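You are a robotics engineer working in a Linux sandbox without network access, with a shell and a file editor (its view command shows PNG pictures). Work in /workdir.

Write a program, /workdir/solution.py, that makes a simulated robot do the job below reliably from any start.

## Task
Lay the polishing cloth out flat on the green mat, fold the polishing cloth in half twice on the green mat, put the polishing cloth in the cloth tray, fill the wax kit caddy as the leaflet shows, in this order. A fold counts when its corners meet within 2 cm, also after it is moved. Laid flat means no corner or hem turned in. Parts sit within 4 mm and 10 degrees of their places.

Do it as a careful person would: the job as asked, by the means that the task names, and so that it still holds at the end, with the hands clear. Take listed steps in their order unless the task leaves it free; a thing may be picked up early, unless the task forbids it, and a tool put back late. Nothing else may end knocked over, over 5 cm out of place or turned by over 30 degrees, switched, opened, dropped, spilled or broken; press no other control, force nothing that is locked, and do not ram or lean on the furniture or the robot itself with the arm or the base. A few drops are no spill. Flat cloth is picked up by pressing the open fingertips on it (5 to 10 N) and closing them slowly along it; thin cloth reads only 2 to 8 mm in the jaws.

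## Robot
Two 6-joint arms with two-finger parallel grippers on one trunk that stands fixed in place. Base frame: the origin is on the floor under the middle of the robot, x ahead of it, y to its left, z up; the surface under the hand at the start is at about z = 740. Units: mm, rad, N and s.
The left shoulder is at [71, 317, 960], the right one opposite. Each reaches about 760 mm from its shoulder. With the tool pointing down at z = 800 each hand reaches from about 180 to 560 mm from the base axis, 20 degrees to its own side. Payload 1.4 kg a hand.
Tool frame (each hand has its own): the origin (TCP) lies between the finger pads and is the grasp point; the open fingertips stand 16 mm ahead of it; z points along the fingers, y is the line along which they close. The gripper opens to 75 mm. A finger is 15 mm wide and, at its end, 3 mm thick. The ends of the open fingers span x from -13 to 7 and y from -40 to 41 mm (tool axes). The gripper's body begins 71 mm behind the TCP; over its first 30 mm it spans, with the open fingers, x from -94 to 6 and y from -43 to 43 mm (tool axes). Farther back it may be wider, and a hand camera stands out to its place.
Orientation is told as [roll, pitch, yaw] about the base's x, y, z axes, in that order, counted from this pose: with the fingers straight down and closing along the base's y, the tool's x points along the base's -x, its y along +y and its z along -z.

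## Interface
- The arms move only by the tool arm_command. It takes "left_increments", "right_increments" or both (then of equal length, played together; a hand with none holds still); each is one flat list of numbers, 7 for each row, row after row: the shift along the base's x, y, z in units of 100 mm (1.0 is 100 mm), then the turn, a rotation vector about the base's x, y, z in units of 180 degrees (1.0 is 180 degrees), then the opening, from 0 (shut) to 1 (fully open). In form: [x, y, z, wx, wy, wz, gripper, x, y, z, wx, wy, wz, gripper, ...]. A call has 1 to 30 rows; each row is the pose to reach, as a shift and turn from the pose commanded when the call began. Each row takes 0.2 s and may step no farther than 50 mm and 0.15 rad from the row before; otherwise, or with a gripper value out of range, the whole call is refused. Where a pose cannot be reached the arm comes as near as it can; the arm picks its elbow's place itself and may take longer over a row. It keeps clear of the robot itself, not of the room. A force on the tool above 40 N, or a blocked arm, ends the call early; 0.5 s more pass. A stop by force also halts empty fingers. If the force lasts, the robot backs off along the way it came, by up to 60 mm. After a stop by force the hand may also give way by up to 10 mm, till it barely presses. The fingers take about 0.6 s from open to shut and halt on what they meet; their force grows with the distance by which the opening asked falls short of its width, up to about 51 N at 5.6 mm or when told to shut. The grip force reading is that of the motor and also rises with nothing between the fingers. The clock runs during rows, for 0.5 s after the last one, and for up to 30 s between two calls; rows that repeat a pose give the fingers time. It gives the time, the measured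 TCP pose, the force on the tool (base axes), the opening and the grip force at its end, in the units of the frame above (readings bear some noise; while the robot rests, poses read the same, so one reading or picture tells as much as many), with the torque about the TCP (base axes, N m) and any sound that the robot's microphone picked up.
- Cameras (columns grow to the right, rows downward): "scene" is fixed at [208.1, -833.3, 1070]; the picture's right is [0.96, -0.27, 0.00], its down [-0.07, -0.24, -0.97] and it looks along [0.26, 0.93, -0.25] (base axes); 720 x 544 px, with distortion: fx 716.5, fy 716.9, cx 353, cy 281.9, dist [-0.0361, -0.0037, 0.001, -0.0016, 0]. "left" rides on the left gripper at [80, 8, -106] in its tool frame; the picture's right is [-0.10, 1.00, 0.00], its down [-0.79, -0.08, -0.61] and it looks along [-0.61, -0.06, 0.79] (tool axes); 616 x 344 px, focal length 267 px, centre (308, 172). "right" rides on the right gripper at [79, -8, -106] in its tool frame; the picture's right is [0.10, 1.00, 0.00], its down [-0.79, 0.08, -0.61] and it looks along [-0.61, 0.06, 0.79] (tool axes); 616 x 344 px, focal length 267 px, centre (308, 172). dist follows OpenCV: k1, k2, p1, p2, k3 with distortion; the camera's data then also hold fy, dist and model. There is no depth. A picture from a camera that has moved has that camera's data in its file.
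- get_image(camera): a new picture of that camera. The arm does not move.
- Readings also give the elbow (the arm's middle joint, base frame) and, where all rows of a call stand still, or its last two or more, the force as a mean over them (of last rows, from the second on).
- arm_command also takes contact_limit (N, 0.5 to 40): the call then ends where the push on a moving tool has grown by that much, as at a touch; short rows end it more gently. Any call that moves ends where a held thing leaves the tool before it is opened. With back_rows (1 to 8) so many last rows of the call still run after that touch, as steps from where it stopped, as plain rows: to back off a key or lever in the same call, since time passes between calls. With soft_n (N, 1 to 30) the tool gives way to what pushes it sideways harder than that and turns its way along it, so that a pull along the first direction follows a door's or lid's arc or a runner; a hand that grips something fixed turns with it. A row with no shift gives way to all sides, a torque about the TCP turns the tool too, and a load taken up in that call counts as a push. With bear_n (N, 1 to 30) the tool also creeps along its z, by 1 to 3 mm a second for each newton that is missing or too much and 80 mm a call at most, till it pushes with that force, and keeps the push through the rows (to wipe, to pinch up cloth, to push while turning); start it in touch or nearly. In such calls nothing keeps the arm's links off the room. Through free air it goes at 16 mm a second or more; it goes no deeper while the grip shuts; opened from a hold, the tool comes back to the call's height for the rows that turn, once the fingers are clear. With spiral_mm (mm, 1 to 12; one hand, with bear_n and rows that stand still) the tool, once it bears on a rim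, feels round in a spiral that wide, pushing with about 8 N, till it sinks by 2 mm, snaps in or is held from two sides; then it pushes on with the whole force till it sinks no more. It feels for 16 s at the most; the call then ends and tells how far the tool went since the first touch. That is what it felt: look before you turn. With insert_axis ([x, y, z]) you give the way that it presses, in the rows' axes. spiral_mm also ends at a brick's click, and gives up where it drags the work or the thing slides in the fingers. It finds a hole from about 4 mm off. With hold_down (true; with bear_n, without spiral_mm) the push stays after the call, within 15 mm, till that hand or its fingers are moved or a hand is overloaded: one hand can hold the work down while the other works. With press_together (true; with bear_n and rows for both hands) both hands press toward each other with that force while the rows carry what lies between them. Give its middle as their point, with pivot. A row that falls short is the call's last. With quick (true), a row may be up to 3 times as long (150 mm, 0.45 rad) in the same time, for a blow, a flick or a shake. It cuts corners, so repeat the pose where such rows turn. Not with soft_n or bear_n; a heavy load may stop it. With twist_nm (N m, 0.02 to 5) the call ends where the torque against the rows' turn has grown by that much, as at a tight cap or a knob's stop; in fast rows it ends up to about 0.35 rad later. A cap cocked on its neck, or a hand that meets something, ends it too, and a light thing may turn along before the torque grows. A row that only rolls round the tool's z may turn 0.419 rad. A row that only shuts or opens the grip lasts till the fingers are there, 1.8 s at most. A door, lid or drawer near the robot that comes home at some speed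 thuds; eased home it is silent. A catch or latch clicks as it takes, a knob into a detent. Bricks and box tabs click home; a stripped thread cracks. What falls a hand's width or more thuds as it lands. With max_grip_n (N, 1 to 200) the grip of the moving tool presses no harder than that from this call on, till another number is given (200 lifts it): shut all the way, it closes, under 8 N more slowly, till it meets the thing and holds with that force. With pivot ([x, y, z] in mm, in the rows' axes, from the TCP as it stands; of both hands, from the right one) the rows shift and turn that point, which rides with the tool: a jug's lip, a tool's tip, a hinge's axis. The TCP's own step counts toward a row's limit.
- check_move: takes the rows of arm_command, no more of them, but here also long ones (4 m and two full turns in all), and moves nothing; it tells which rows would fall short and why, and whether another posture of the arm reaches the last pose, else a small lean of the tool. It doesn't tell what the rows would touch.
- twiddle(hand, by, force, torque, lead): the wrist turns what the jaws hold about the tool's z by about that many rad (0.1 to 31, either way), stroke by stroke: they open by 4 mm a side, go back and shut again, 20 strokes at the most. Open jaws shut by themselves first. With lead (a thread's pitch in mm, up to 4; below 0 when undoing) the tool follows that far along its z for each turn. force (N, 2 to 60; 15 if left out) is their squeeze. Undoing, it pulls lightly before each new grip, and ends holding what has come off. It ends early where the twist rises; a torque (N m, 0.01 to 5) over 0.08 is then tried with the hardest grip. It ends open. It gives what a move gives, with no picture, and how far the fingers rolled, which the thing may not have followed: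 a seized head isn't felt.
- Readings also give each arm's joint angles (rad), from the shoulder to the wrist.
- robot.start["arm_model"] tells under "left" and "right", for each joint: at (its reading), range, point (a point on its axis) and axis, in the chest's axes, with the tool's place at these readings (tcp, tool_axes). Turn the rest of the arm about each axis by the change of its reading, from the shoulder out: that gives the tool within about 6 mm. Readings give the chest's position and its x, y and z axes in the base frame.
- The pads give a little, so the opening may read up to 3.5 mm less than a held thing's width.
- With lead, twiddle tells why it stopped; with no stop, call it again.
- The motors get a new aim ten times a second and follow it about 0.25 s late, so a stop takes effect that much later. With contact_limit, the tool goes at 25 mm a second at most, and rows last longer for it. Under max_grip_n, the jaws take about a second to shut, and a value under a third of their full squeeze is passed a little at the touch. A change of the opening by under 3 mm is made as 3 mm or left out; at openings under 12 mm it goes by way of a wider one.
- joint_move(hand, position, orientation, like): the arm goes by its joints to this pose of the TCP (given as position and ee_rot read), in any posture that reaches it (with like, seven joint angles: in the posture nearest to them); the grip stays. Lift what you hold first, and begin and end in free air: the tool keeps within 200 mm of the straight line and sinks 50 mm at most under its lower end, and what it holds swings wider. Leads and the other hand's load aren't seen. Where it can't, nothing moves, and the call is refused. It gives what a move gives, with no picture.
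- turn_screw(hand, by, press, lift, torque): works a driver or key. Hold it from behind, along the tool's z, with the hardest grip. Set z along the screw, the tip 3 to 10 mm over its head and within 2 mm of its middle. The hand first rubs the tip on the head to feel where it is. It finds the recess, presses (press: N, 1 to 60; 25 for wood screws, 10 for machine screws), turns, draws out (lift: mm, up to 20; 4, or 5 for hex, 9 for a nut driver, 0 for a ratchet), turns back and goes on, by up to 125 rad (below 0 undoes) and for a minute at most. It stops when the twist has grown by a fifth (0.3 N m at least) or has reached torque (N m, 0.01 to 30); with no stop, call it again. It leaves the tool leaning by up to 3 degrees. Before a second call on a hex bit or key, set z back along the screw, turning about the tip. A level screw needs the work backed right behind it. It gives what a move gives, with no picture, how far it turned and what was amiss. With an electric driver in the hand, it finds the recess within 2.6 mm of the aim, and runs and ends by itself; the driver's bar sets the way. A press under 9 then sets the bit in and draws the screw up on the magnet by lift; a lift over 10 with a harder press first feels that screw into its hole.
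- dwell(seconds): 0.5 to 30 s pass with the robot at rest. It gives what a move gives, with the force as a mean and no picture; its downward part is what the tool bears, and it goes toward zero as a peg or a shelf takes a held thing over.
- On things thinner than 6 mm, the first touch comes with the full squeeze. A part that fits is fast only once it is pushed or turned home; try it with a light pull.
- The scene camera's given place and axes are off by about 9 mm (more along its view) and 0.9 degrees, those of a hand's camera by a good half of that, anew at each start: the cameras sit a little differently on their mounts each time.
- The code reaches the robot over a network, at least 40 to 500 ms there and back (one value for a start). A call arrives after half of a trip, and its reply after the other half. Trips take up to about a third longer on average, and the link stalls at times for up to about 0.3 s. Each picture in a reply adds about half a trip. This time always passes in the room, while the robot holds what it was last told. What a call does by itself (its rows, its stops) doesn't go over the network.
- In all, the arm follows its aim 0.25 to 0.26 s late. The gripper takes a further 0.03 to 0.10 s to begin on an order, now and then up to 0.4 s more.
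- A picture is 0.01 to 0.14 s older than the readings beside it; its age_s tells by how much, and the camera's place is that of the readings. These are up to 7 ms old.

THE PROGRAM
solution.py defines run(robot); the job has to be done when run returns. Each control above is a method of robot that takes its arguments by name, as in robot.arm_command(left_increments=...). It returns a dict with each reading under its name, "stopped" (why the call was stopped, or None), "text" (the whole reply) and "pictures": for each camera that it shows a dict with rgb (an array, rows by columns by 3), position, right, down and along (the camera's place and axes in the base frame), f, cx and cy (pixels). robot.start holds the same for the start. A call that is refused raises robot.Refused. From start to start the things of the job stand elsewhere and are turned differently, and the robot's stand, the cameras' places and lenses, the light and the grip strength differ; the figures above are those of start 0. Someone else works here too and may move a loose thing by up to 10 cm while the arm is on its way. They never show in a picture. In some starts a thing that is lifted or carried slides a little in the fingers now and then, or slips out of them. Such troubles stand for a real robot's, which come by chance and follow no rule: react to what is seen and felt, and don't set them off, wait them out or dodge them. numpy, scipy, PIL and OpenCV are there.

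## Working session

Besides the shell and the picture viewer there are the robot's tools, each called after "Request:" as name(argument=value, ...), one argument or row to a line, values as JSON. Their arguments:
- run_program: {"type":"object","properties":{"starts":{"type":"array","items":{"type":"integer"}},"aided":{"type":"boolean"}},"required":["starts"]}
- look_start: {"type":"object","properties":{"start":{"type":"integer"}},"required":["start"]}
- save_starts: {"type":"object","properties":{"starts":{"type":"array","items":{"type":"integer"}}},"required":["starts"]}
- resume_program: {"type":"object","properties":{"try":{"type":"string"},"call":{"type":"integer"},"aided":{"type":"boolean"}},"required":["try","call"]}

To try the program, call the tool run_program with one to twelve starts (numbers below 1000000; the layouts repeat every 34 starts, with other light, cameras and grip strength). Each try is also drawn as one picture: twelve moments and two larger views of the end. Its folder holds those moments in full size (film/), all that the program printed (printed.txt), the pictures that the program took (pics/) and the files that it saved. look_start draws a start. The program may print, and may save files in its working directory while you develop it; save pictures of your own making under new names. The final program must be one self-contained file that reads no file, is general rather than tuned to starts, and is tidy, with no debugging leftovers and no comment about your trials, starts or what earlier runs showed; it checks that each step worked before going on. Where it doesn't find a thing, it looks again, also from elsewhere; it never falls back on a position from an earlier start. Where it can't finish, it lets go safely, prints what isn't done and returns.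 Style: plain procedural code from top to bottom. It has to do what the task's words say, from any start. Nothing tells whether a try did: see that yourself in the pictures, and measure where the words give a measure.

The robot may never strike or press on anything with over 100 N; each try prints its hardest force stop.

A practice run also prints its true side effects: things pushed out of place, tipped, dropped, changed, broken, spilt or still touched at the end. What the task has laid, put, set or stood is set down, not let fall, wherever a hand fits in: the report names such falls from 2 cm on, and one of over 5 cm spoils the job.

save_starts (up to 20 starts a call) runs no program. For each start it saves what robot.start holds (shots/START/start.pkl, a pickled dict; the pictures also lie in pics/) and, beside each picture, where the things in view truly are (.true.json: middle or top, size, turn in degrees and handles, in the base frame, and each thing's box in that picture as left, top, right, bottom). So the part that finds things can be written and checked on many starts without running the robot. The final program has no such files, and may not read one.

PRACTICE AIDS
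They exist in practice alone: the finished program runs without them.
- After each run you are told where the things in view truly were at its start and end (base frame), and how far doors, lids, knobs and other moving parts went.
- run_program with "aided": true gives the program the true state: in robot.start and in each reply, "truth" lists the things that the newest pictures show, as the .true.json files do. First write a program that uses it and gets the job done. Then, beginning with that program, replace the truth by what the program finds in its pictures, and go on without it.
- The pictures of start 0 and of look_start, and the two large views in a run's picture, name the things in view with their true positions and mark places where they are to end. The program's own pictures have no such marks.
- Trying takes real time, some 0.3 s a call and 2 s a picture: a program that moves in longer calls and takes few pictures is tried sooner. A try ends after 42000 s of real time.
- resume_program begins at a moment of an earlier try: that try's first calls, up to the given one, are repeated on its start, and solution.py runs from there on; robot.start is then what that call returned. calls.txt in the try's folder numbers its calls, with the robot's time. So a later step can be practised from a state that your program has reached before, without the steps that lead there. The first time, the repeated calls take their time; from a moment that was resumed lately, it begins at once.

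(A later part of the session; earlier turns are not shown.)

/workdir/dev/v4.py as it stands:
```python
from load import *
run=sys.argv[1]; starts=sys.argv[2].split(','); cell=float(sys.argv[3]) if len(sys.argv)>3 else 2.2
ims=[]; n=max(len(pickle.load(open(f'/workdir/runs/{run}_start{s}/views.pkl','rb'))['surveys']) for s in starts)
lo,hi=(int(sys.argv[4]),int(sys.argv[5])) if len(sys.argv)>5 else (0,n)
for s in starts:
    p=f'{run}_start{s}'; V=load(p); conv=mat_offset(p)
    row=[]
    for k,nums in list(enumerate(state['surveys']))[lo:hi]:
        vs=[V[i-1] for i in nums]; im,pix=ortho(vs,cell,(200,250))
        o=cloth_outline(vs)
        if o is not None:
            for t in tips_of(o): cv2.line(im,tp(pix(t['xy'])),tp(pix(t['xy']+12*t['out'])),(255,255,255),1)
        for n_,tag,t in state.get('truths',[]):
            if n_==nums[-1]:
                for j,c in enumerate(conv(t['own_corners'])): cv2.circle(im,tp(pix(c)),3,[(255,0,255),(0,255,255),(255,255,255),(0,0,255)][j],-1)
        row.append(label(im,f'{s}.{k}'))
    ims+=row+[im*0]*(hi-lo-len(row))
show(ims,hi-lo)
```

Request:
run_program(
  starts=[0,1,2,4,6,8,9,11,13,17,22,26],
  aided=true,
)

```text
start 0: the program ran to its end; ended at 302 s after 176 calls; force stops 0; side effects: none; picture: runs/019_start0/film.png
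truly, at the start (base frame, mm): polishing cloth middle [389.0, 99.0, 767.0], its own corners [[392.0, 162.0, 744.0], [471.0, 117.0, 750.0], [313.0, 26.0, 744.0], [366.0, 171.0, 752.0]], 24% lying open; green mat top [440.0, 100.0, 743.0], turned -90.0 degrees; tray top [440.0, -255.0, 744.0], turned -90.0 degrees; wax kit caddy middle [607.0, 544.0, 755.0], turned 47.0 degrees; polish bottle middle [419.0, 408.0, 797.0], turned 140.0 degrees; glass rinse bottle middle [284.0, 472.0, 795.0], turned 106.0 degrees; tire gel bottle middle [330.0, 388.0, 790.0], turned 35.0 degrees; detailing brush middle [695.0, 348.0, 806.0], turned -95.0 degrees; car wax tin middle [353.0, 685.0, 763.0], turned -129.0 degrees; buffing pad middle [408.0, 509.0, 767.0], turned -121.0 degrees; waxing pad middle [514.0, 367.0, 767.0], turned -111.0 degrees; cloth tray middle [440.0, -255.0, 754.0], turned -90.0 degrees
truly, at the end (base frame, mm): polishing cloth middle [466.0, 91.0, 748.0], its own corners [[391.0, 267.0, 744.0], [389.0, -88.0, 744.0], [565.0, -77.0, 744.0], [565.0, 265.0, 744.0]], 69% lying open; green mat top [440.0, 100.0, 743.0], turned -90.0 degrees; tray top [440.0, -255.0, 744.0], turned -90.0 degrees; wax kit caddy middle [607.0, 544.0, 755.0], turned 47.0 degrees; polish bottle middle [419.0, 408.0, 797.0], turned 140.0 degrees; glass rinse bottle middle [284.0, 472.0, 795.0], turned 106.0 degrees; tire gel bottle middle [330.0, 388.0, 790.0], turned 35.0 degrees; detailing brush middle [695.0, 348.0, 806.0], turned -95.0 degrees; car wax tin middle [353.0, 685.0, 763.0], turned -129.0 degrees; buffing pad middle [408.0, 509.0, 767.0], turned -121.0 degrees; waxing pad middle [530.0, 374.0, 767.0], turned -112.0 degrees; leaflet middle [780.0, 79.0, 873.0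], turned -78.0 degrees; cloth tray middle [440.0, -255.0, 754.0], turned -90.0 degrees; drying block middle [695.0, 348.0, 755.0], turned -95.0 degrees

start 1: the program ran to its end; ended at 421 s after 203 calls; force stops 0; side effects: none; picture: runs/019_start1/film.png
truly, at the start (base frame, mm): polishing cloth middle [450.0, -166.0, 762.0], its own corners [[504.0, -107.0, 744.0], [541.0, -196.0, 750.0], [363.0, -160.0, 744.0], [467.0, -101.0, 745.0]], 25% lying open; green mat top [490.0, -200.0, 743.0], turned -90.0 degrees; tray top [490.0, -555.0, 744.0], turned -90.0 degrees; wax kit caddy middle [592.0, 177.0, 755.0], turned -96.0 degrees; polish bottle middle [457.0, 300.0, 797.0], turned -69.0 degrees; glass rinse bottle middle [369.0, 351.0, 795.0], turned 49.0 degrees; tire gel bottle middle [722.0, 157.0, 790.0], turned -87.0 degrees; detailing brush middle [722.0, 75.0, 806.0], turned -99.0 degrees; car wax tin middle [411.0, 77.0, 763.0], turned -35.0 degrees; buffing pad middle [435.0, 218.0, 767.0], turned 82.0 degrees; waxing pad middle [362.0, 187.0, 767.0], turned -89.0 degrees; cloth tray middle [490.0, -555.0, 754.0], turned -90.0 degrees
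truly, at the end (base frame, mm): polishing cloth middle [483.0, -188.0, 748.0], its own corners [[587.0, -361.0, 751.0], [597.0, -11.0, 744.0], [386.0, -8.0, 744.0], [380.0, -366.0, 744.0]], 71% lying open; green mat top [490.0, -200.0, 743.0], turned -90.0 degrees; tray top [490.0, -555.0, 744.0], turned -90.0 degrees; wax kit caddy middle [592.0, 177.0, 755.0], turned -96.0 degrees; polish bottle middle [457.0, 300.0, 797.0], turned -69.0 degrees; glass rinse bottle middle [369.0, 351.0, 795.0], turned 49.0 degrees; tire gel bottle middle [722.0, 157.0, 790.0], turned -87.0 degrees; detailing brush middle [722.0, 75.0, 806.0], turned -99.0 degrees; car wax tin middle [411.0, 77.0, 763.0], turned -35.0 degrees; buffing pad middle [435.0, 218.0, 767.0], turned 82.0 degrees; waxing pad middle [362.0, 187.0, 767.0], turned -89.0 degrees; drying block middle [722.0, 75.0, 755.0], turned -99.0 degrees; leaflet middle [874.0, -118.0, 873.0], turned -88.0 degrees

start 2: the program ran to its end; ended at 622 s after 365 calls; force stops 0; side effects: none; picture: runs/019_start2/film.png
truly, at the start (base frame, mm): polishing cloth middle [360.0, 182.0, 764.0], its own corners [[393.0, 230.0, 744.0], [458.0, 163.0, 760.0], [283.0, 141.0, 744.0], [343.0, 256.0, 744.0]], 27% lying open; green mat top [340.0, 150.0, 743.0], turned -90.0 degrees; tray top [340.0, -205.0, 744.0], turned -90.0 degrees; wax kit caddy middle [515.0, 562.0, 755.0], turned -155.0 degrees; polish bottle middle [380.0, 406.0, 797.0], turned 110.0 degrees; glass rinse bottle middle [315.0, 476.0, 795.0], turned -69.0 degrees; tire gel bottle middle [331.0, 599.0, 790.0], turned -42.0 degrees; detailing brush middle [576.0, 393.0, 806.0], turned -101.0 degrees; car wax tin middle [240.0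, 410.0, 763.0], turned -86.0 degrees; buffing pad middle [251.0, 607.0, 767.0], turned 155.0 degrees; waxing pad middle [205.0, 516.0, 767.0], turned -77.0 degrees; cloth tray middle [340.0, -205.0, 754.0], turned -90.0 degrees; leaflet middle [665.0, 89.0, 873.0], turned -93.0 degrees
truly, at the end (base frame, mm): polishing cloth middle [336.0, -168.0, 758.0], its own corners [[322.0, -74.0, 773.0], [288.0, -229.0, 746.0], [342.0, -61.0, 756.0], [296.0, -18.0, 744.0]], 35% lying open; green mat top [340.0, 150.0, 743.0], turned -90.0 degrees; tray top [340.0, -205.0, 744.0], turned -90.0 degrees; wax kit caddy middle [515.0, 562.0, 755.0], turned -155.0 degrees; polish bottle middle [380.0, 406.0, 797.0], turned 110.0 degrees; glass rinse bottle middle [315.0, 476.0, 795.0], turned -69.0 degrees; tire gel bottle middle [331.0, 599.0, 790.0], turned -42.0 degrees; detailing brush middle [595.0, 405.0, 802.0], turned -106.0 degrees; car wax tin middle [240.0, 410.0, 763.0], turned -86.0 degrees; buffing pad middle [251.0, 607.0, 767.0], turned 155.0 degrees; waxing pad middle [205.0, 516.0, 767.0], turned -77.0 degrees; cloth tray middle [340.0, -205.0, 754.0], turned -90.0 degrees

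start 4: the program ran to its end; ended at 333 s after 178 calls; force stops 0; side effects: none; picture: runs/019_start4/film.png
truly, at the start (base frame, mm): polishing cloth middle [337.0, -153.0, 762.0], its own corners [[360.0, -83.0, 744.0], [425.0, -150.0, 751.0], [248.0, -175.0, 744.0], [312.0, -76.0, 744.0]], 24% lying open; green mat top [390.0, -100.0, 743.0], turned -90.0 degrees; tray top [390.0, -455.0, 744.0], turned -90.0 degrees; wax kit caddy middle [534.0, 318.0, 755.0], turned 103.0 degrees; polish bottle middle [380.0, 207.0, 797.0], turned 167.0 degrees; glass rinse bottle middle [318.0, 456.0, 795.0], turned 12.0 degrees; tire gel bottle middle [479.0, 145.0, 790.0], turned 3.0 degrees; detailing brush middle [617.0, 118.0, 806.0], turned -89.0 degrees; car wax tin middle [289.0, 181.0, 763.0], turned -95.0 degrees; buffing pad middle [256.0, 255.0, 767.0], turned 77.0 degrees; waxing pad middle [261.0, 346.0, 767.0], turned -127.0 degrees; drying block middle [617.0, 118.0, 755.0], turned -89.0 degrees; cloth tray middle [390.0, -455.0, 754.0], turned -90.0 degrees
truly, at the end (base frame, mm): polishing cloth middle [428.0, -90.0, 748.0], its own corners [[530.0, -266.0, 744.0], [534.0, 80.0, 744.0], [359.0, 89.0, 744.0], [347.0, -266.0, 744.0]], 69% lying open; green mat top [390.0, -100.0, 743.0], turned -90.0 degrees; tray top [390.0, -455.0, 744.0], turned -90.0 degrees; wax kit caddy middle [534.0, 318.0, 755.0], turned 103.0 degrees; polish bottle middle [380.0, 207.0, 797.0], turned 167.0 degrees; glass rinse bottle middle [318.0, 456.0, 795.0], turned 12.0 degrees; tire gel bottle middle [485.0, 149.0, 790.0], turned 8.0 degrees; detailing brush middle [617.0, 118.0, 806.0], turned -89.0 degrees; car wax tin middle [289.0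, 181.0, 763.0], turned -95.0 degrees; buffing pad middle [256.0, 255.0, 767.0], turned 77.0 degrees; waxing pad middle [261.0, 346.0, 767.0], turned -127.0 degrees; drying block middle [617.0, 118.0, 755.0], turned -89.0 degrees; leaflet middle [781.0, -82.0, 873.0], turned -90.0 degrees

start 6: the program ran to its end; ended at 374 s after 221 calls; force stops 0; side effects: none; picture: runs/019_start6/film.png
truly, at the start (base frame, mm): polishing cloth middle [341.0, 68.0, 762.0], its own corners [[376.0, 119.0, 744.0], [446.0, 52.0, 758.0], [257.0, 36.0, 744.0], [318.0, 134.0, 744.0]], 24% lying open; green mat top [340.0, 0.0, 743.0], turned -90.0 degrees; tray top [340.0, -355.0, 744.0], turned -90.0 degrees; wax kit caddy middle [447.0, 417.0, 755.0], turned 81.0 degrees; polish bottle middle [314.0, 347.0, 797.0], turned -54.0 degrees; glass rinse bottle middle [210.0, 431.0, 795.0], turned 132.0 degrees; tire gel bottle middle [319.0, 425.0, 790.0], turned 40.0 degrees; detailing brush middle [576.0, 262.0, 806.0], turned -82.0 degrees; car wax tin middle [225.0, 275.0, 763.0], turned -117.0 degrees; buffing pad middle [320.0, 574.0, 767.0], turned -76.0 degrees; waxing pad middle [177.0, 361.0, 767.0], turned -74.0 degrees; cloth tray middle [340.0, -355.0, 754.0], turned -90.0 degrees; drying block middle [576.0, 262.0, 755.0], turned -82.0 degrees
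truly, at the end (base frame, mm): polishing cloth middle [366.0, 5.0, 750.0], its own corners [[465.0, -174.0, 744.0], [458.0, 158.0, 774.0], [291.0, 187.0, 744.0], [290.0, -168.0, 744.0]], 60% lying open; green mat top [340.0, 0.0, 743.0], turned -90.0 degrees; tray top [326.0, -366.0, 744.0], turned -89.0 degrees; wax kit caddy middle [447.0, 417.0, 755.0], turned 81.0 degrees; polish bottle middle [314.0, 347.0, 797.0], turned -54.0 degrees; glass rinse bottle middle [210.0, 431.0, 795.0], turned 132.0 degrees; tire gel bottle middle [319.0, 425.0, 790.0], turned 40.0 degrees; detailing brush middle [576.0, 262.0, 806.0], turned -82.0 degrees; car wax tin middle [225.0, 275.0, 763.0], turned -117.0 degrees; buffing pad middle [320.0, 574.0, 767.0], turned -76.0 degrees; waxing pad middle [177.0, 361.0, 767.0], turned -74.0 degrees; leaflet middle [721.0, -29.0, 873.0], turned -100.0 degrees

start 8: the program ran to its end; ended at 475 s after 213 calls; force stops 0; side effects: none; picture: runs/019_start8/film.png
truly, at the start (base frame, mm): polishing cloth middle [479.0, -138.0, 761.0], its own corners [[527.0, -86.0, 744.0], [574.0, -161.0, 752.0], [399.0, -151.0, 744.0], [495.0, -60.0, 744.0]], 28% lying open; green mat top [490.0, -100.0, 743.0], turned -90.0 degrees; tray top [490.0, -455.0, 744.0], turned -90.0 degrees; wax kit caddy middle [583.0, 339.0, 755.0], turned 77.0 degrees; polish bottle middle [435.0, 174.0, 797.0], turned -22.0 degrees; glass rinse bottle middle [376.0, 352.0, 795.0], turned -85.0 degrees; tire gel bottle middle [454.0, 421.0, 790.0], turned -177.0 degrees; detailing brush middle [727.0, 34.0, 806.0], turned -101.0 degrees; car wax tin middle [344.0, 203.0, 763.0], turned -68.0 degrees; buffing pad middle [345.0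, 420.0, 767.0], turned 81.0 degrees; waxing pad middle [626.0, 159.0, 767.0], turned -121.0 degrees
truly, at the end (base frame, mm): polishing cloth middle [610.0, -107.0, 756.0], its own corners [[581.0, 109.0, 748.0], [635.0, -196.0, 768.0], [520.0, -291.0, 745.0], [662.0, -22.0, 759.0]], 29% lying open; green mat top [490.0, -100.0, 743.0], turned -90.0 degrees; tray top [490.0, -455.0, 744.0], turned -90.0 degrees; wax kit caddy middle [583.0, 339.0, 755.0], turned 77.0 degrees; polish bottle middle [435.0, 174.0, 797.0], turned -22.0 degrees; glass rinse bottle middle [376.0, 352.0, 795.0], turned -85.0 degrees; tire gel bottle middle [454.0, 421.0, 790.0], turned -177.0 degrees; detailing brush middle [727.0, 34.0, 806.0], turned -101.0 degrees; car wax tin middle [344.0, 203.0, 763.0], turned -68.0 degrees; buffing pad middle [345.0, 420.0, 767.0], turned 81.0 degrees; waxing pad middle [626.0, 159.0, 767.0], turned -121.0 degrees; drying block middle [727.0, 34.0, 755.0], turned -101.0 degrees; leaflet middle [895.0, -128.0, 873.0], turned -87.0 degrees; cloth tray middle [490.0, -455.0, 754.0], turned -90.0 degrees

start 9: the program ran to its end; ended at 335 s after 181 calls; force stops 0; side effects: wx cloth is still touched; picture: runs/019_start9/film.png
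truly, at the start (base frame, mm): polishing cloth middle [438.0, 32.0, 762.0], its own corners [[487.0, 84.0, 744.0], [531.0, 5.0, 750.0], [352.0, 22.0, 744.0], [467.0, 112.0, 745.0]], 28% lying open; green mat top [440.0, 0.0, 743.0], turned -90.0 degrees; tray top [440.0, -355.0, 744.0], turned -90.0 degrees; wax kit caddy middle [600.0, 385.0, 755.0], turned 9.0 degrees; polish bottle middle [639.0, 75.0, 797.0], turned -17.0 degrees; glass rinse bottle middle [409.0, 434.0, 795.0], turned -153.0 degrees; tire gel bottle middle [395.0, 374.0, 790.0], turned -83.0 degrees; detailing brush middle [589.0, 256.0, 806.0], turned -91.0 degrees; car wax tin middle [407.0, 282.0, 763.0], turned -174.0 degrees; buffing pad middle [359.0, 531.0, 767.0], turned -110.0 degrees; waxing pad middle [321.0, 321.0, 767.0], turned 113.0 degrees; drying block middle [589.0, 256.0, 755.0], turned -91.0 degrees; cloth tray middle [440.0, -355.0, 754.0], turned -90.0 degrees
truly, at the end (base frame, mm): polishing cloth middle [559.0, 31.0, 778.0], its own corners [[491.0, 183.0, 870.0], [658.0, -29.0, 747.0], [579.0, -188.0, 746.0], [616.0, 127.0, 760.0]], 36% lying open; green mat top [440.0, 0.0, 743.0], turned -90.0 degrees; tray top [436.0, -360.0, 744.0], turned -90.0 degrees; wax kit caddy middle [600.0, 385.0, 755.0], turned 9.0 degrees; polish bottle middle [639.0, 75.0, 797.0], turned -17.0 degrees; glass rinse bottle middle [409.0, 434.0, 795.0], turned -153.0 degrees; tire gel bottle middle [395.0, 374.0, 790.0], turned -83.0 degrees; detailing brush middle [589.0, 256.0, 806.0], turned -91.0 degrees; car wax tin middle [407.0, 282.0, 763.0], turned -174.0 degrees; buffing pad middle [359.0, 531.0, 767.0], turned -110.0 degrees; waxing pad middle [321.0, 321.0, 767.0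], turned 113.0 degrees; drying block middle [589.0, 256.0, 755.0], turned -91.0 degrees; leaflet middle [816.0, -16.0, 873.0], turned -99.0 degrees; cloth tray middle [436.0, -360.0, 754.0], turned -90.0 degrees

start 11: the program ran to its end; ended at 429 s after 239 calls; force stops 0; side effects: none; picture: runs/019_start11/film.png
truly, at the start (base frame, mm): polishing cloth middle [399.0, 140.0, 761.0], its own corners [[448.0, 189.0, 744.0], [494.0, 111.0, 754.0], [309.0, 128.0, 744.0], [421.0, 206.0, 755.0]], 28% lying open; green mat top [390.0, 100.0, 743.0], turned -90.0 degrees; tray top [390.0, -255.0, 744.0], turned -90.0 degrees; wax kit caddy middle [564.0, 542.0, 755.0], turned 125.0 degrees; polish bottle middle [287.0, 448.0, 797.0], turned -11.0 degrees; glass rinse bottle middle [485.0, 368.0, 795.0], turned 6.0 degrees; tire gel bottle middle [326.0, 585.0, 790.0], turned -135.0 degrees; detailing brush middle [624.0, 311.0, 806.0], turned -63.0 degrees; car wax tin middle [255.0, 365.0, 763.0], turned 3.0 degrees; buffing pad middle [357.0, 509.0, 767.0], turned 172.0 degrees; waxing pad middle [397.0, 376.0, 767.0], turned 150.0 degrees; cloth tray middle [390.0, -255.0, 754.0], turned -90.0 degrees; drying block middle [624.0, 311.0, 755.0], turned -63.0 degrees
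truly, at the end (base frame, mm): polishing cloth middle [397.0, 76.0, 749.0], its own corners [[294.0, 260.0, 744.0], [299.0, -94.0, 744.0], [503.0, -101.0, 744.0], [506.0, 239.0, 744.0]], 70% lying open; green mat top [390.0, 100.0, 743.0], turned -90.0 degrees; tray top [390.0, -255.0, 744.0], turned -90.0 degrees; wax kit caddy middle [564.0, 542.0, 755.0], turned 125.0 degrees; polish bottle middle [287.0, 448.0, 797.0], turned -11.0 degrees; glass rinse bottle middle [485.0, 368.0, 795.0], turned 6.0 degrees; tire gel bottle middle [326.0, 585.0, 790.0], turned -135.0 degrees; detailing brush middle [624.0, 311.0, 806.0], turned -63.0 degrees; car wax tin middle [255.0, 365.0, 763.0], turned 3.0 degrees; buffing pad middle [357.0, 509.0, 767.0], turned 172.0 degrees; waxing pad middle [397.0, 377.0, 767.0], turned 150.0 degrees; cloth tray middle [390.0, -255.0, 754.0], turned -90.0 degrees; leaflet middle [777.0, 8.0, 873.0], turned -91.0 degrees

start 13: the program ran to its end; ended at 561 s after 312 calls; force stops 0; side effects: none; picture: runs/019_start13/film.png
truly, at the start (base frame, mm): polishing cloth middle [341.0, 65.0, 763.0], its own corners [[359.0, 125.0, 744.0], [430.0, 78.0, 750.0], [276.0, 23.0, 744.0], [317.0, 143.0, 744.0]], 26% lying open; green mat top [390.0, 150.0, 743.0], turned -90.0 degrees; tray top [390.0, -205.0, 744.0], turned -90.0 degrees; wax kit caddy middle [519.0, 603.0, 755.0], turned 67.0 degrees; polish bottle middle [352.0, 419.0, 797.0], turned -61.0 degrees; glass rinse bottle middle [362.0, 596.0, 795.0], turned -157.0 degrees; tire gel bottle middle [325.0, 708.0, 790.0], turned -68.0 degrees; detailing brush middle [671.0, 353.0, 806.0], turned -101.0 degrees; car wax tin middle [242.0, 445.0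, 763.0], turned 123.0 degrees; buffing pad middle [257.0, 635.0, 767.0], turned -132.0 degrees; waxing pad middle [423.0, 413.0, 767.0], turned -173.0 degrees; cloth tray middle [390.0, -205.0, 754.0], turned -90.0 degrees
truly, at the end (base frame, mm): polishing cloth middle [386.0, -193.0, 763.0], its own corners [[320.0, -118.0, 741.0], [312.0, -125.0, 741.0], [333.0, -109.0, 742.0], [375.0, -149.0, 741.0]], 21% lying open; green mat top [390.0, 150.0, 743.0], turned -90.0 degrees; tray top [392.0, -286.0, 744.0], turned -88.0 degrees; wax kit caddy middle [519.0, 603.0, 755.0], turned 67.0 degrees; polish bottle middle [352.0, 419.0, 797.0], turned -61.0 degrees; glass rinse bottle middle [362.0, 596.0, 795.0], turned -157.0 degrees; tire gel bottle middle [325.0, 708.0, 790.0], turned -68.0 degrees; detailing brush middle [671.0, 353.0, 806.0], turned -101.0 degrees; car wax tin middle [242.0, 445.0, 763.0], turned 123.0 degrees; buffing pad middle [257.0, 635.0, 767.0], turned -132.0 degrees; waxing pad middle [423.0, 413.0, 767.0], turned -173.0 degrees; cloth tray middle [392.0, -286.0, 754.0], turned -88.0 degrees

start 17: the program ran to its end; ended at 365 s after 184 calls; force stops 0; side effects: none; picture: runs/019_start17/film.png
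truly, at the start (base frame, mm): polishing cloth middle [447.0, -37.0, 770.0], its own corners [[482.0, 27.0, 744.0], [528.0, -44.0, 751.0], [339.0, -47.0, 744.0], [471.0, 24.0, 754.0]], 21% lying open; green mat top [440.0, 0.0, 743.0], turned -90.0 degrees; tray top [440.0, -355.0, 744.0], turned -90.0 degrees; wax kit caddy middle [545.0, 350.0, 755.0], turned -94.0 degrees; polish bottle middle [381.0, 245.0, 797.0], turned 162.0 degrees; glass rinse bottle middle [327.0, 415.0, 795.0], turned 177.0 degrees; tire gel bottle middle [396.0, 434.0, 790.0], turned -7.0 degrees; detailing brush middle [713.0, 261.0, 806.0], turned -107.0 degrees; car wax tin middle [305.0, 335.0, 763.0], turned 131.0 degrees; buffing pad middle [418.0, 365.0, 767.0], turned 66.0 degrees; waxing pad middle [450.0, 518.0, 767.0], turned -145.0 degrees; cloth tray middle [440.0, -355.0, 754.0], turned -90.0 degrees
truly, at the end (base frame, mm): polishing cloth middle [447.0, -16.0, 747.0], its own corners [[551.0, -190.0, 744.0], [546.0, 160.0, 747.0], [340.0, 159.0, 744.0], [363.0, -182.0, 763.0]], 69% lying open; green mat top [440.0, 0.0, 743.0], turned -90.0 degrees; tray top [440.0, -355.0, 744.0], turned -90.0 degrees; wax kit caddy middle [545.0, 350.0, 755.0], turned -94.0 degrees; polish bottle middle [381.0, 245.0, 797.0], turned 162.0 degrees; glass rinse bottle middle [327.0, 415.0, 795.0], turned 177.0 degrees; tire gel bottle middle [396.0, 434.0, 790.0], turned -7.0 degrees; detailing brush middle [713.0, 261.0, 806.0], turned -107.0 degrees; car wax tin middle [305.0, 335.0, 763.0], turned 131.0 degrees; buffing pad middle [418.0, 365.0, 767.0], turned 66.0 degrees; waxing pad middle [450.0, 518.0, 767.0], turned -145.0 degrees; leaflet middle [784.0, -67.0, 873.0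], turned -108.0 degrees; cloth tray middle [440.0, -355.0, 754.0], turned -90.0 degrees

start 22: the program ran to its end; ended at 507 s after 305 calls; force stops 0; side effects: none; picture: runs/019_start22/film.png
truly, at the start (base frame, mm): polishing cloth middle [421.0, 269.0, 761.0], its own corners [[453.0, 328.0, 744.0], [526.0, 259.0, 755.0], [322.0, 226.0, 744.0], [386.0, 346.0, 744.0]], 25% lying open; green mat top [440.0, 250.0, 743.0], turned -90.0 degrees; tray top [440.0, -105.0, 744.0], turned -90.0 degrees; wax kit caddy middle [523.0, 600.0, 755.0], turned -84.0 degrees; polish bottle middle [328.0, 576.0, 797.0], turned 75.0 degrees; glass rinse bottle middle [366.0, 686.0, 795.0], turned -177.0 degrees; tire gel bottle middle [395.0, 537.0, 790.0], turned 39.0 degrees; detailing brush middle [674.0, 400.0, 806.0], turned -107.0 degrees; car wax tin middle [450.0, 796.0, 763.0], turned -177.0 degrees; buffing pad middle [294.0, 656.0, 767.0], turned -65.0 degrees; waxing pad middle [328.0, 779.0, 767.0], turned 32.0 degrees; cloth tray middle [440.0, -105.0, 754.0], turned -90.0 degrees
truly, at the end (base frame, mm): polishing cloth middle [439.0, 227.0, 750.0], its own corners [[330.0, 394.0, 744.0], [354.0, 38.0, 744.0], [545.0, 56.0, 744.0], [533.0, 407.0, 744.0]], 69% lying open; green mat top [440.0, 250.0, 743.0], turned -90.0 degrees; tray top [440.0, -105.0, 744.0], turned -90.0 degrees; wax kit caddy middle [523.0, 600.0, 755.0], turned -84.0 degrees; polish bottle middle [328.0, 576.0, 797.0], turned 75.0 degrees; glass rinse bottle middle [366.0, 686.0, 795.0], turned -177.0 degrees; tire gel bottle middle [395.0, 537.0, 790.0], turned 39.0 degrees; detailing brush middle [674.0, 400.0, 806.0], turned -107.0 degrees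; car wax tin middle [450.0, 796.0, 763.0], turned -177.0 degrees; buffing pad middle [294.0, 656.0, 767.0], turned -65.0 degrees; waxing pad middle [328.0, 779.0, 767.0], turned 32.0 degrees; cloth tray middle [440.0, -105.0, 754.0], turned -90.0 degrees

start 26: the program ran to its end; ended at 305 s after 157 calls; force stops 0; side effects: none; picture: runs/019_start26/film.png
truly, at the start (base frame, mm): polishing cloth middle [388.0, -115.0, 766.0], its own corners [[379.0, -45.0, 744.0], [471.0, -80.0, 745.0], [307.0, -186.0, 744.0], [374.0, -54.0, 745.0]], 25% lying open; tray top [440.0, -405.0, 744.0], turned -90.0 degrees; wax kit caddy middle [644.0, 324.0, 755.0], turned 171.0 degrees; polish bottle middle [457.0, 211.0, 797.0], turned -174.0 degrees; glass rinse bottle middle [318.0, 467.0, 795.0], turned -76.0 degrees; tire gel bottle middle [686.0, 51.0, 790.0], turned 159.0 degrees; detailing brush middle [665.0, 170.0, 806.0], turned -105.0 degrees; car wax tin middle [433.0, 311.0, 763.0], turned 155.0 degrees; buffing pad middle [396.0, 393.0, 767.0], turned 175.0 degrees; waxing pad middle [296.0, 292.0, 767.0], turned 22.0 degrees; cloth tray middle [440.0, -405.0, 754.0], turned -90.0 degrees
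truly, at the end (base frame, mm): polishing cloth middle [578.0, -66.0, 755.0], its own corners [[509.0, 137.0, 747.0], [629.0, -158.0, 770.0], [592.0, -271.0, 751.0], [549.0, -114.0, 776.0]], 32% lying open; green mat top [440.0, -50.0, 743.0], turned -90.0 degrees; tray top [440.0, -405.0, 744.0], turned -90.0 degrees; wax kit caddy middle [644.0, 324.0, 755.0], turned 171.0 degrees; polish bottle middle [457.0, 211.0, 797.0], turned -174.0 degrees; glass rinse bottle middle [318.0, 467.0, 795.0], turned -76.0 degrees; tire gel bottle middle [686.0, 51.0, 790.0], turned 159.0 degrees; detailing brush middle [665.0, 170.0, 806.0], turned -105.0 degrees; car wax tin middle [433.0, 311.0, 763.0], turned 155.0 degrees; buffing pad middle [396.0, 393.0, 767.0], turned 175.0 degrees; waxing pad middle [296.0, 292.0, 767.0], turned 22.0 degrees; drying block middle [665.0, 170.0, 755.0], turned -105.0 degrees; leaflet middle [836.0, 9.0, 873.0], turned -89.0 degrees; cloth tray middle [440.0, -405.0, 754.0], turned -90.0 degrees
```

```bash
cd /workdir; for s in 0 1 2 4 6 8; do echo "== $s"; grep -E "PARAMS|SURVEY|TAIL|TRACES|PINCHED|CHAIN|TROUBLE|CORNERS|DEPTH|FLAT|GIVEUP|RIM|DONE|ACT (brush|fold|lay2|stow)|TEXT" runs/019_start$s/log.txt | sed -E 's/np.float64//g; s/array//g' | cut -c1-210; done
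```

```text
== 0
  30.1    86 layout 0 PARAMS ['A', 16, 4, 10, 45]
  40.2   116 SURVEY 0 left 2 [0.5 0.1] [(32, 20, 125, 2.8), (2, 81, 136, 3.3), (-48, 99, 112, 5.2), (-115, 36, 101, 4.5), (-123, -122, 106, 2.8)]
  46.8   160   TEXT ['stopped in row 3 (left hand): the held thing left the tool; the commanded pose is now the measured one']
  56.2   251 PINCHED [('left', 2.4, 0, 241, 0)]
  78.6   444 SURVEY 1 right 2 [ -81.2 -104. ] [(-154, -56, 94, 1.5)]
  78.6   444 TAIL [371]
 109.1   587 PINCHED [('left', 2.4, 0, 218, 0)]
 132.5   764 SURVEY 2 right 2 [ -81.  -104.2] [(25, -113, 112, 1.9), (-190, -55, 136, 2.4), (-191, -105, 92, 2.2)]
 132.5   764 TAIL [432, 398, 326]
 150.8   957 PINCHED [('right', 2.6, 0, 39, -8)]
 181.7  1178 SURVEY 3 left 2 [-131.7  -21.3] [(-135, 19, 97, 2.5), (-104, -61, 99, 2.6)]
 181.7  1178 TRACES [23.3 10.5]
 199.6  1344 PINCHED [('left', 2.6, 7, -38, 0)]
 206.2  1430 SURVEY 4 right 1 [-127.2  -63.3] [(-105, -58, 96, 1.6)]
 219.3  1567 PINCHED [('right', 2.4, 0, 61, 8)]
 234.9  1709 SURVEY 5 left 2 [-120.2   70. ] [(-126, 59, 96, 1.3)]
 250.3  1851 PINCHED [('left', 2.8, 0, -56, 0)]
 262.6  1978 CHAIN True
 274.9  2014 SURVEY 6 left 3 [0.1 0. ] [(-130, -194, 90, 2.3), (126, -176, 115, 2.6), (125, 170, 95, 1.6), (-129, 176, 85, 1.4)]
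 274.9  2014 CORNERS [[-129, 176], [-131, -194], [126, -176], [125, 170]] sides [370. 257. 346. 253.] [434. 445.] area 0.863
 274.9  2014 DEPTH 258.3896448677876 u
 274.9  2014 ACT brush [([-63.7, 153. ]), ([ -63.5, -172. ])] [ 1. -0.] 85.0 [(-14, 0), (30, 0)]
 302.1  2145 SURVEY 7 left 2 [ 0.  -0.1] [(123, -178, 114, 2.4), (125, 165, 98, 1.7), (-65, 170, 97, 2.2), (-67, -190, 98, 2.5)]
 302.1  2145 CORNERS [[-65, 170], [-67, -190], [123, -178], [125, 165]] sides [359. 191. 343. 190.] [395. 403.] area 0.657
 302.1  2145 CORNERS [[-65, 170], [-67, -190], [123, -178], [125, 165]] sides [359. 191. 343. 190.] [395. 403.] area 0.657
 302.1  2145 NOT FLAT
== 1
  30.8    88 layout 1 PARAMS ['B', 16, 4, 14, 45]
  42.4   122 SURVEY 0 right 2 [0.2 0. ] [(53, 5, 122, 2.7), (61, 81, 124, 3.8), (25, 107, 120, 4.3), (-35, 97, 136, 6.5), (-106, 101, 98, 6.8), (-175, -5, 96, 3.1)]
  65.7   270 PINCHED [('right', 3.0, -29, -12, 0)]
  96.2   534 SURVEY 1 left 2 [-82.9 113.8] [(-65, 118, 91, 1.9)]
  96.2   534 TAIL [357]
 117.0   624   TEXT ['stopped in row 3 (right hand): the held thing left the tool; the commanded pose is now the measured one']
 126.7   702 PINCHED [('right', 2.2, 0, 125, 0)]
 154.5   926 SURVEY 2 left 2 [-82.6 113.6] [(59, 95, 116, 1.0), (-136, 143, 40, 5.9)]
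 154.5   926 TAIL [414, 292]
 176.9  1160 PINCHED [('left', 4.1, 0, -18, 4)]
 210.5  1447 SURVEY 3 right 2 [-108.1   53.4] [(-81, 116, 96, 1.3), (-90, 14, 104, 1.6)]
 210.5  1447 TRACES [44.2  7.1]
 229.2  1544   TEXT ['stopped in row 10 (left hand): the held thing left the tool; the commanded pose is now the measured one']
 233.4  1599 PINCHED [('left', 2.2, 7, -67, 20)]
 242.6  1679 SURVEY 4 right 2 [-121.3   13.8] [(-90, 14, 102, 1.5)]
 264.6  1822 PINCHED [('right', 2.6, -7, 30, 20)]
 289.7  2039 SURVEY 5 left 2 [-85.6 139.7] [(-70, 133, 93, 0.8)]
 300.6  2117   TEXT ['stopped in row 4 (left hand): the held thing left the tool; the commanded pose is now the measured one']
 306.0  2182 PINCHED [('left', 2.2, 0, -82, 20)]
 328.0  2339 CHAIN True
 338.3  2361 SURVEY 6 right 2 [ 0.1 -0.1] [(98, -162, 99, 1.6), (107, 189, 93, 1.8), (-113, 187, 110, 2.5), (-122, -167, 102, 4.6)]
 338.3  2361 CORNERS [[-113, 187], [-123, -166], [98, -162], [107, 189]] sides [354. 221. 352. 220.] [408. 423.] area 0.756
 338.3  2361 DEPTH 226.0370390277434 p
 338.3  2361 ACT brush [([-104.3,  174.4]), ([-110.7, -156.1])] [-1. -0.] 85.96296097225661 [(-45, 0), (-14, 0)]
 380.3  2504 SURVEY 7 right 3 [0.1 0.1] [(99, -162, 98, 2.0), (108, 189, 96, 2.6), (-179, 181, 103, 1.9), (-188, -158, 100, 2.0)]
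 380.3  2504 CORNERS [[-178, 183], [-188, -158], [99, -162], [108, 189]] sides [341. 286. 351. 286.] [442. 456.] area 0.905
 380.3  2504 DEPTH 262.71349870945784 u
 380.3  2504 ACT brush [([-104.2,  173.5]), ([-116.4, -154.5])] [ 1. -0.] 85.0 [(-45, 16), (-14, 0)]
 419.4  2633 SURVEY 8 right 2 [0. 0.] [(98, -164, 88, 4.3), (93, 189, 100, 3.5), (-111, 182, 96, 1.3), (-109, -165, 104, 2.1)]
 419.4  2633 CORNERS [[-111, 182], [-109, -165], [98, -164], [93, 189]] sides [348. 207. 353. 204.] [404. 408.] area 0.679
 419.4  2633 CORNERS [[-111, 182], [-109, -165], [98, -164], [93, 189]] sides [348. 207. 353. 204.] [404. 408.] area 0.679
 419.4  2633 NOT FLAT
== 2
  27.4    77 layout 2 PARAMS ['C', 16, 4, 10, 90]
  37.6   104 SURVEY 0 left 2 [ 0.4 -0. ] [(124, 15, 98, 1.8), (80, 115, 125, 3.3), (-84, 63, 130, 2.4), (-75, -69, 114, 1.9)]
  56.1   263 PINCHED [('left', 3.6, 0, 326, 0)]
  74.8   405 SURVEY 1 right 2 [ -38.8 -111.2] [(80, -55, 115, 3.0), (-15, -71, 106, 2.2)]
  74.8   405 TAIL [313, 269]
  94.2   468   TEXT ['stopped in row 5 (left hand): the held thing left the tool; the commanded pose is now the measured one']
 102.9   539 PINCHED [('left', 2.3, 0, 233, 0)]
 125.4   715 SURVEY 2 right 2 [ -38.1 -110.6] [(-142, -105, 92, 1.3)]
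 125.4   715 TAIL [412]
 142.1   886 PINCHED [('right', 2.6, -52, 5, -36)]
 169.2  1101 SURVEY 3 left 2 [-53.1 -39. ] [(-34, -91, 95, 1.1)]
 192.0  1244 PINCHED [('right', 2.6, 0, 67, 0)]
 199.8  1324 SURVEY 4 left 2 [-62.2   2.1] [(-15, -15, 94, 2.1)]
 217.1  1507 PINCHED [('left', 2.6, 0, -26, 20)]
 237.6  1701 SURVEY 5 right 2 [ -25.2 -126.8] [(-33, -127, 91, 1.5)]
 257.0  1857 PINCHED [('right', 7.3, 0, 78, 0)]
 268.4  1960   TEXT ["right hand out of reach, approached as far as the arm can: row 1 (row 1: the arm can't take that pose from this posture; short by 0.0 mm and 0.07 rad)"]
 270.4  1976 CHAIN True
 284.9  2016 SURVEY 6 left 3 [ 0.3 -0.1] [(106, -210, 97, 2.9), (127, 143, 104, 2.9), (-122, 172, 88, 1.6), (-121, -176, 119, 4.5)]
 284.9  2016 CORNERS [[-122, 172], [-111, -187], [107, -209], [129, 141]] sides [359. 219. 350. 252.] [444. 406.] area 0.810
 284.9  2016 DEPTH 235.6615302154165 f
 284.9  2017 ACT brush [([ 94.3, 132.3]), ([  94.5, -194. ])] [ 1.  -0.1] 85.0 [(0, 0), (45, 12)]
 320.8  2177 SURVEY 7 left 3 [ 0.2 -0.1] [(170, -207, 97, 2.4), (200, 135, 103, 2.3), (-70, 170, 97, 1.6), (-97, -189, 105, 2.5)]
 320.8  2177 CORNERS [[-70, 170], [-97, -189], [170, -207], [200, 135]] sides [360. 268. 343. 272.] [447. 439.] area 0.894
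 320.8  2177 DEPTH 265.6588075624293 p
 320.8  2177 ACT brush [([-58.7, 155.9]), ([ -84.2, -178.9])] [-1.   0.1] 51.363410011017706 [(0, 0), (74, 0)]
 334.6  2246   TEXT ["right hand out of reach, approached as far as the arm can: row 4 (row 4: the arm would meet the robot's body; short by 4.0 mm and 0.0 rad)"]
 335.4  2256   TEXT ["right hand out of reach, approached as far as the arm can: row 1 (row 1: the arm would meet the robot's body; short by 22.0 mm and 0.052 rad)"]
 336.2  2263   TEXT ["left hand out of reach, approached as far as the arm can: row 1 (row 1: the arm would meet the robot's body; short by 23.0 mm and 0.052 rad)", "right hand out of reach, approached as far a
 340.9  2298   TEXT ["left hand out of reach, approached as far as the arm can: row 4 (row 4: the arm would meet the robot's body; short by 7.0 mm and 0.0 rad)"]
 354.4  2328 SURVEY 8 left 3 [ 0.3 -0.2] [(170, -207, 97, 2.6), (196, 131, 109, 3.8), (-73, 171, 92, 2.7), (-113, -178, 85, 3.5)]
 354.4  2328 CORNERS [[-73, 171], [-113, -178], [170, -207], [194, 135]] sides [351. 285. 342. 269.] [449. 438.] area 0.896
 354.4  2328 DEPTH 265.2617159607254 f
 354.4  2328 ACT brush [([171.7, 128.5]), ([ 140.9, -193.1])] [ 1.  -0.1] 84.47656807854923 [(0, 16), (30, 20)]
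 391.6  2431 SURVEY 9 left 3 [-0. -0.] [(223, -208, 86, 1.3), (219, 134, 97, 1.8), (-53, 148, 96, 2.1), (-67, -203, 94, 1.6)]
 391.6  2431 CORNERS [[-53, 148], [-67, -203], [223, -208], [219, 134]] sides [351. 290. 342. 272.] [450. 442.] area 0.898
 391.6  2431 DEPTH 271.24212510810764 p
 391.6  2432 ACT brush [([-40.9, 136.1]), ([ -52.9, -191.3])] [-1.  0.] 75.32775320989813 [(0, 0), (60, 0)]
 408.1  2484   TEXT ["right hand out of reach, approached as far as the arm can: row 8 (row 8: the arm would meet the robot's body; short by 4.0 mm and 0.0 rad)"]
 409.0  2491   TEXT ["left hand out of reach, approached as far as the arm can: row 1 (row 1: the arm would meet the robot's body; short by 21.0 mm and 0.035 rad)", "right hand out of reach, approached as far a
 409.8  2497   TEXT ["left hand out of reach, approached as far as the arm can: row 1 (row 1: the arm would meet the robot's body; short by 23.0 mm and 0.052 rad)", "right hand out of reach, approached as far a
 415.0  2533   TEXT ["left hand out of reach, approached as far as the arm can: row 7 (row 7: the arm would meet the robot's body; short by 6.0 mm and 0.052 rad)"]
 428.0  2562 SURVEY 10 left 3 [-0.  0.] [(188, -194, 94, 1.5), (165, 157, 103, 2.9), (-108, 149, 90, 2.3), (-107, -205, 92, 2.1)]
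 428.0  2562 CORNERS [[-110, 148], [-107, -205], [188, -194], [167, 156]] sides [352. 295. 350. 277.] [453. 453.] area 0.932
 428.0  2562 DEPTH 276.88227193316726 f
 428.0  2562 ACT brush [([151.8, 144. ]), ([ 150.7, -181. ])] [1. 0.] 61.23545613366548 [(0, 4), (30, 20)]
 461.4  2653 SURVEY 11 left 3 [ 0.1 -0.1] [(231, -187, 91, 1.5), (220, 157, 102, 1.8), (-74, 155, 93, 1.3), (-63, -203, 96, 1.8)]
 461.4  2653 CORNERS [[-74, 155], [-63, -203], [231, -187], [220, 157]] sides [358. 294. 344. 294.] [458. 458.] area 0.968
 461.4  2653 NOT FLAT
 461.4  2664 ACT fold 0.46560796205556165 [104. -33.] 0.23903574242603245
 494.1  2793 PINCHED [('left', 2.6, 0, -88, -12), ('right', 6.3, 0, 91, 0)]
 505.4  2866 DONE True
 516.6  2891 SURVEY 12 left 3 [ 0.  -0.1] [(178, -215, 80, 1.8), (174, 140, 99, 1.6), (52, 151, 139, 5.2), (13, 127, 113, 3.9), (34, -224, 98, 2.2)]
 516.6  2891 CORNERS [[15, 130], [34, -224], [178, -215], [173, 141]] sides [355. 144. 356. 159.] [382. 391.] area 0.515
 516.6  2891 ACT fold2 right 3 2.404915698122862 22 [(59, 60, 0), (0, 0, 40)]
 537.0  2971 PINCHED [('right', 2.0, 0, 0, 40)]
 537.0  2974 RIM True 1.0 2.0
 555.9  3117 PINCHED [('left', 3.0, 59, 60, 0)]
 555.9  3117 ACT lay2 inf [ -40. -130.] -89.75134565828637
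 583.7  3379   TEXT ['right hand out of reach, approached as far as the arm can: row 1 (row 1: the arm would meet the other arm; short by 14.0 mm and 0.0 rad)']
 583.7  3379 DONE True
 592.2  3422 SURVEY 13 left 2 [ 0.  -0.1] [(8, -196, 112, 7.7), (49, -108, 116, 1.7), (26, -16, 115, 1.8), (-88, 0, 133, 5.4), (-135, -28, 110, 3.3), (-121, -190, 90, 2.4)]
 592.2  3422 CORNERS [[-133, -26], [-121, -190], [19, -188], [24, -14]] sides [164. 140. 174. 158.] [222. 228.] area 0.282
 596.2  3430 ACT stow
 610.4  3497 PINCHED [('right', 2.0, 0, 93, 0)]
 619.8  3556 DONE True
== 4
  35.3    98 layout 4 PARAMS ['A', 11, 4, 14, 90]
  47.3   130 SURVEY 0 right 2 [0.3 0.1] [(38, -32, 119, 6.0), (14, 25, 130, 3.9), (-28, 39, 101, 3.1), (-78, 23, 100, 1.6), (-170, -121, 111, 2.1)]
  65.3   283 PINCHED [('right', 3.2, -22, 8, -12)]
  91.9   507 SURVEY 1 left 2 [-82.6 105.3] [(22, 76, 125, 2.1), (-113, 90, 92, 1.4), (-121, 6, 131, 1.8)]
  91.9   507 TAIL [366, 310, 288]
 117.4   657 PINCHED [('right', 2.5, 0, 126, 0)]
 141.9   830 SURVEY 2 left 2 [-82.2 105.4] [(-22, 125, 120, 1.9), (-158, 121, 104, 2.6)]
 141.9   830 TAIL [419, 350]
 160.2  1034 PINCHED [('left', 2.3, 0, -37, -20)]
 189.9  1268 SURVEY 3 right 2 [-98.   19.2] [(-69, 70, 111, 3.0), (-74, 4, 106, 3.7)]
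 189.9  1268 TRACES [20.5  9.3]
 212.8  1467 PINCHED [('left', 2.8, 0, -74, 0)]
 220.3  1555 SURVEY 4 right 2 [-102.7  -22.5] [(-75, 8, 96, 1.2)]
 237.9  1713 PINCHED [('right', 2.5, 0, 34, 20)]
 253.2  1839 SURVEY 5 left 1 [-92.  108.6] [(-76, 110, 93, 1.2)]
 264.1  1930   TEXT ['stopped in row 6 (left hand): the held thing left the tool; the commanded pose is now the measured one']
 272.7  2024 PINCHED [('left', 2.5, 0, -73, 0)]
 286.7  2156 CHAIN True
 299.0  2194 SURVEY 6 right 3 [0.2 0.2] [(139, -165, 99, 2.2), (141, 180, 110, 1.6), (-109, 196, 88, 2.5), (-118, -172, 90, 2.6)]
 299.0  2194 CORNERS [[-111, 195], [-118, -172], [139, -165], [141, 180]] sides [367. 257. 345. 252.] [438. 437.] area 0.859
 299.0  2194 DEPTH 258.81574714648235 u
 299.0  2194 ACT brush [([-44.1, 172.5]), ([ -49.8, -152.6])] [ 1. -0.] 85.0 [(-30, 0), (14, 0)]
 332.0  2352 SURVEY 7 right 2 [0.1 0.1] [(138, -166, 101, 1.6), (143, 179, 112, 1.3), (-47, 191, 96, 2.5), (-61, -168, 95, 1.9)]
 332.0  2352 CORNERS [[-47, 191], [-61, -168], [139, -165], [143, 179]] sides [359. 200. 344. 190.] [402. 402.] area 0.672
 332.0  2352 CORNERS [[-47, 191], [-61, -168], [139, -165], [143, 179]] sides [359. 200. 344. 190.] [402. 402.] area 0.672
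 332.0  2352 NOT FLAT
== 6
  32.2    93 layout 6 PARAMS ['B', 11, 4, 10, 45]
  38.1   112 SURVEY 0 right 2 [ 0.3 -0.3] [(111, 54, 86, 2.6), (87, 133, 133, 3.9), (31, 147, 126, 2.7), (-23, 133, 115, 1.8), (-99, 105, 118, 3.5), (-103, -25, 112, 1.5)]
  68.7   341 PINCHED [('right', 3.7, 0, 328, 16)]
  88.5   483 SURVEY 1 left 2 [-51.   83.6] [(-17, 58, 96, 1.4)]
  88.5   483 TAIL [322]
 118.6   638   TEXT ['stopped in row 3 (right hand): the held thing left the tool; the commanded pose is now the measured one']
 118.6   638 PINCHED [('right', 0.0, 0, 107, 0)]
 125.2   654 SURVEY 2 right 2 [-16.6  58. ] [(-21, 61, 85, 3.0)]
 140.6   744 PINCHED [('right', 2.4, 0, 109, 0)]
 164.5   950 SURVEY 3 left 2 [-50.8  83.6] [(78, 57, 132, 2.6), (-159, 32, 96, 2.0)]
 164.5   950 TAIL [390, 291]
 189.9  1202 PINCHED [('left', 2.7, 0, -23, -36)]
 212.9  1391 SURVEY 4 right 3 [-46.2  -1.1] [(-42, 46, 95, 1.7), (-37, -25, 105, 1.8)]
 212.9  1391 TRACES [10.9 23.2]
 231.0  1555 PINCHED [('right', 2.7, 0, 54, 0)]
 236.9  1620 SURVEY 5 left 1 [-46.1  40.7] [(-42, 46, 95, 1.5)]
 255.1  1741 PINCHED [('left', 2.7, 0, -56, 8)]
 269.8  1865 SURVEY 6 right 1 [-59.4 -89.6] [(-65, -74, 95, 1.9)]
 287.4  2035 PINCHED [('right', 2.7, 0, 60, 0)]
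 300.9  2173 CHAIN True
 312.0  2209 SURVEY 7 right 3 [ 0.  -0.1] [(125, -174, 102, 1.6), (128, 172, 97, 2.9), (-97, 177, 108, 4.1), (-90, -180, 97, 6.9)]
 312.0  2209 CORNERS [[-98, 176], [-108, -171], [125, -174], [130, 171]] sides [347. 234. 345. 228.] [416. 417.] area 0.758
 312.0  2209 DEPTH 228.69003662840566 p
 312.0  2209 ACT brush [([-86.4, 165.7]), ([ -95.7, -161.4])] [-1.  0.] 83.30996337159434 [(-45, 0), (45, 0)]
 325.3  2273   TEXT ["right hand out of reach, approached as far as the arm can: row 6 (row 6: the arm would meet the robot's body; short by 6.0 mm and 0.0 rad)"]
 326.1  2280   TEXT ["left hand out of reach, approached as far as the arm can: row 1 (row 1: the arm would meet the robot's body; short by 20.0 mm and 0.035 rad)", "right hand out of reach, approached as far a
 326.9  2287   TEXT ["left hand out of reach, approached as far as the arm can: row 1 (row 1: the arm would meet the robot's body; short by 28.0 mm and 0.035 rad)", "right hand out of reach, approached as far a
 343.0  2343 SURVEY 8 right 3 [0.1 0.2] [(125, -173, 105, 2.1), (122, 172, 107, 1.2), (-136, 174, 95, 2.1), (-136, -169, 101, 1.9)]
 343.0  2343 CORNERS [[-135, 175], [-136, -169], [125, -173], [122, 172]] sides [345. 261. 345. 257.] [435. 428.] area 0.826
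 343.0  2343 DEPTH 242.43517548880888 u
 343.0  2343 ACT brush [([-52.6, 166.5]), ([ -55.1, -153.6])] [ 1. -0.] 85.0 [(-30, 0), (30, 0)]
 373.4  2464 SURVEY 9 right 2 [-0. -0.] [(67, -178, 125, 1.9), (125, -174, 104, 1.8), (127, 173, 92, 3.0), (-11, 197, 128, 2.9), (-47, 188, 113, 2.2), (-49, -167, 99, 1.8)]
 373.4  2464 CORNERS [[-47, 188], [-49, -167], [125, -174], [129, 172]] sides [355. 174. 345. 176.] [400. 383.] area 0.592
 373.4  2464 CORNERS [[-47, 188], [-49, -167], [125, -174], [129, 172]] sides [355. 174. 345. 176.] [400. 383.] area 0.592
 373.4  2464 NOT FLAT
== 8
  34.9   100 layout 8 PARAMS ['C', 11, 4, 14, 45]
  46.0   133 SURVEY 0 right 2 [1.1 0.4] [(87, -60, 120, 2.5), (87, 12, 117, 4.5), (53, 34, 135, 3.3), (1, 39, 136, 5.1), (-94, 33, 132, 3.1), (-139, -98, 111, 2.3)]
  59.0   203   TEXT ['stopped in row 2 (right hand): the held thing left the tool; the commanded pose is now the measured one']
  61.1   224   TEXT ['stopped in row 3 (right hand): the held thing left the tool; the commanded pose is now the measured one']
  70.9   329 PINCHED [('right', 2.9, -22, 4, 0)]
  95.5   514 SURVEY 1 left 2 [-82.1 105.7] [(36, 159, 99, 1.2), (-57, -19, 121, 1.8)]
  95.5   514 TAIL [367, 251]
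 124.9   677 PINCHED [('right', 3.2, -14, 93, 36)]
 151.4   862 SURVEY 2 left 2 [-82.1 105.9] [(48, 40, 131, 3.0), (-13, 77, 116, 3.7), (-106, 103, 100, 1.3), (-129, 59, 133, 2.1)]
 151.4   862 TAIL [374, 355, 304, 247]
 182.3  1034   TEXT ['stopped in row 6 (right hand): the held thing left the tool; the commanded pose is now the measured one']
 186.5  1081 PINCHED [('right', 2.3, 0, 109, 0)]
 214.4  1368 SURVEY 3 left 2 [-82.2 106. ] [(-4, 150, 118, 1.2), (-110, 168, 85, 0.9)]
 214.4  1368 TAIL [427, 365]
 236.2  1656 PINCHED [('left', 2.7, 0, -55, 0)]
 274.1  1888 SURVEY 4 right 2 [-105.4   23.7] [(-111, -23, 101, 2.4)]
 286.5  1938   TEXT ['stopped in row 3 (right hand): the held thing left the tool; the commanded pose is now the measured one']
 290.6  1973   TEXT ['stopped in row 8 (right hand): the held thing left the tool; the commanded pose is now the measured one']
 299.4  2079 PINCHED [('right', 2.7, -7, 40, 0)]
 307.1  2146 SURVEY 5 left 1 [-100.2   65.5] []
 312.6  2171 CHAIN False
 325.2  2215 SURVEY 6 right 3 [0. 0.] [(84, -229, 97, 2.1), (188, -124, 116, 3.2), (194, 59, 104, 2.9), (104, 188, 103, 1.6), (50, 186, 87, 3.4), (52, -201, 138, 1.9)]
 342.1  2296   TEXT ['stopped in row 6 (right hand): the held thing left the tool; the commanded pose is now the measured one']
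 350.9  2364 PINCHED [('right', 3.0, 0, 271, -4)]
 376.0  2536 SURVEY 7 left 2 [-82.7 105.9] [(9, 100, 136, 6.0), (-80, 152, 60, 5.9), (-104, 12, 116, 3.2)]
 376.0  2536 TAIL [402, 304, 317]
 394.2  2656 PINCHED [('left', 3.6, 0, -73, 0)]
 427.7  2818 SURVEY 8 right 2 [-103.1   21.2] [(8, 102, 120, 3.4), (-96, -12, 98, 1.8)]
 441.4  2863   TEXT ['stopped in row 4 (right hand): the held thing left the tool; the commanded pose is now the measured one']
 450.7  2937 PINCHED [('right', 2.7, -7, 36, 0)]
 458.3  2994 SURVEY 9 left 1 [-98.   62.9] []
 464.4  3017 CHAIN False
 473.9  3043 SURVEY 10 right 2 [-0.1 -0. ] [(190, -105, 114, 2.3), (176, 72, 125, 6.0), (110, 209, 88, 8.1), (30, -188, 79, 2.6)]
 473.9  3043 CORNERS [[101, 207], [31, -190], [94, -191], [135, 199]] sides [403.  63. 392.  36.] [399. 403.] area 0.277
 473.9  3043 CORNERS [[101, 207], [31, -190], [94, -191], [135, 199]] sides [403.  63. 392.  36.] [399. 403.] area 0.277
 473.9  3043 NOT FLAT
```

```bash
cd /workdir/dev; python3 v4.py 019 0,1,2,4,6,8 2.6 0 10
```

```text
(no output)
```

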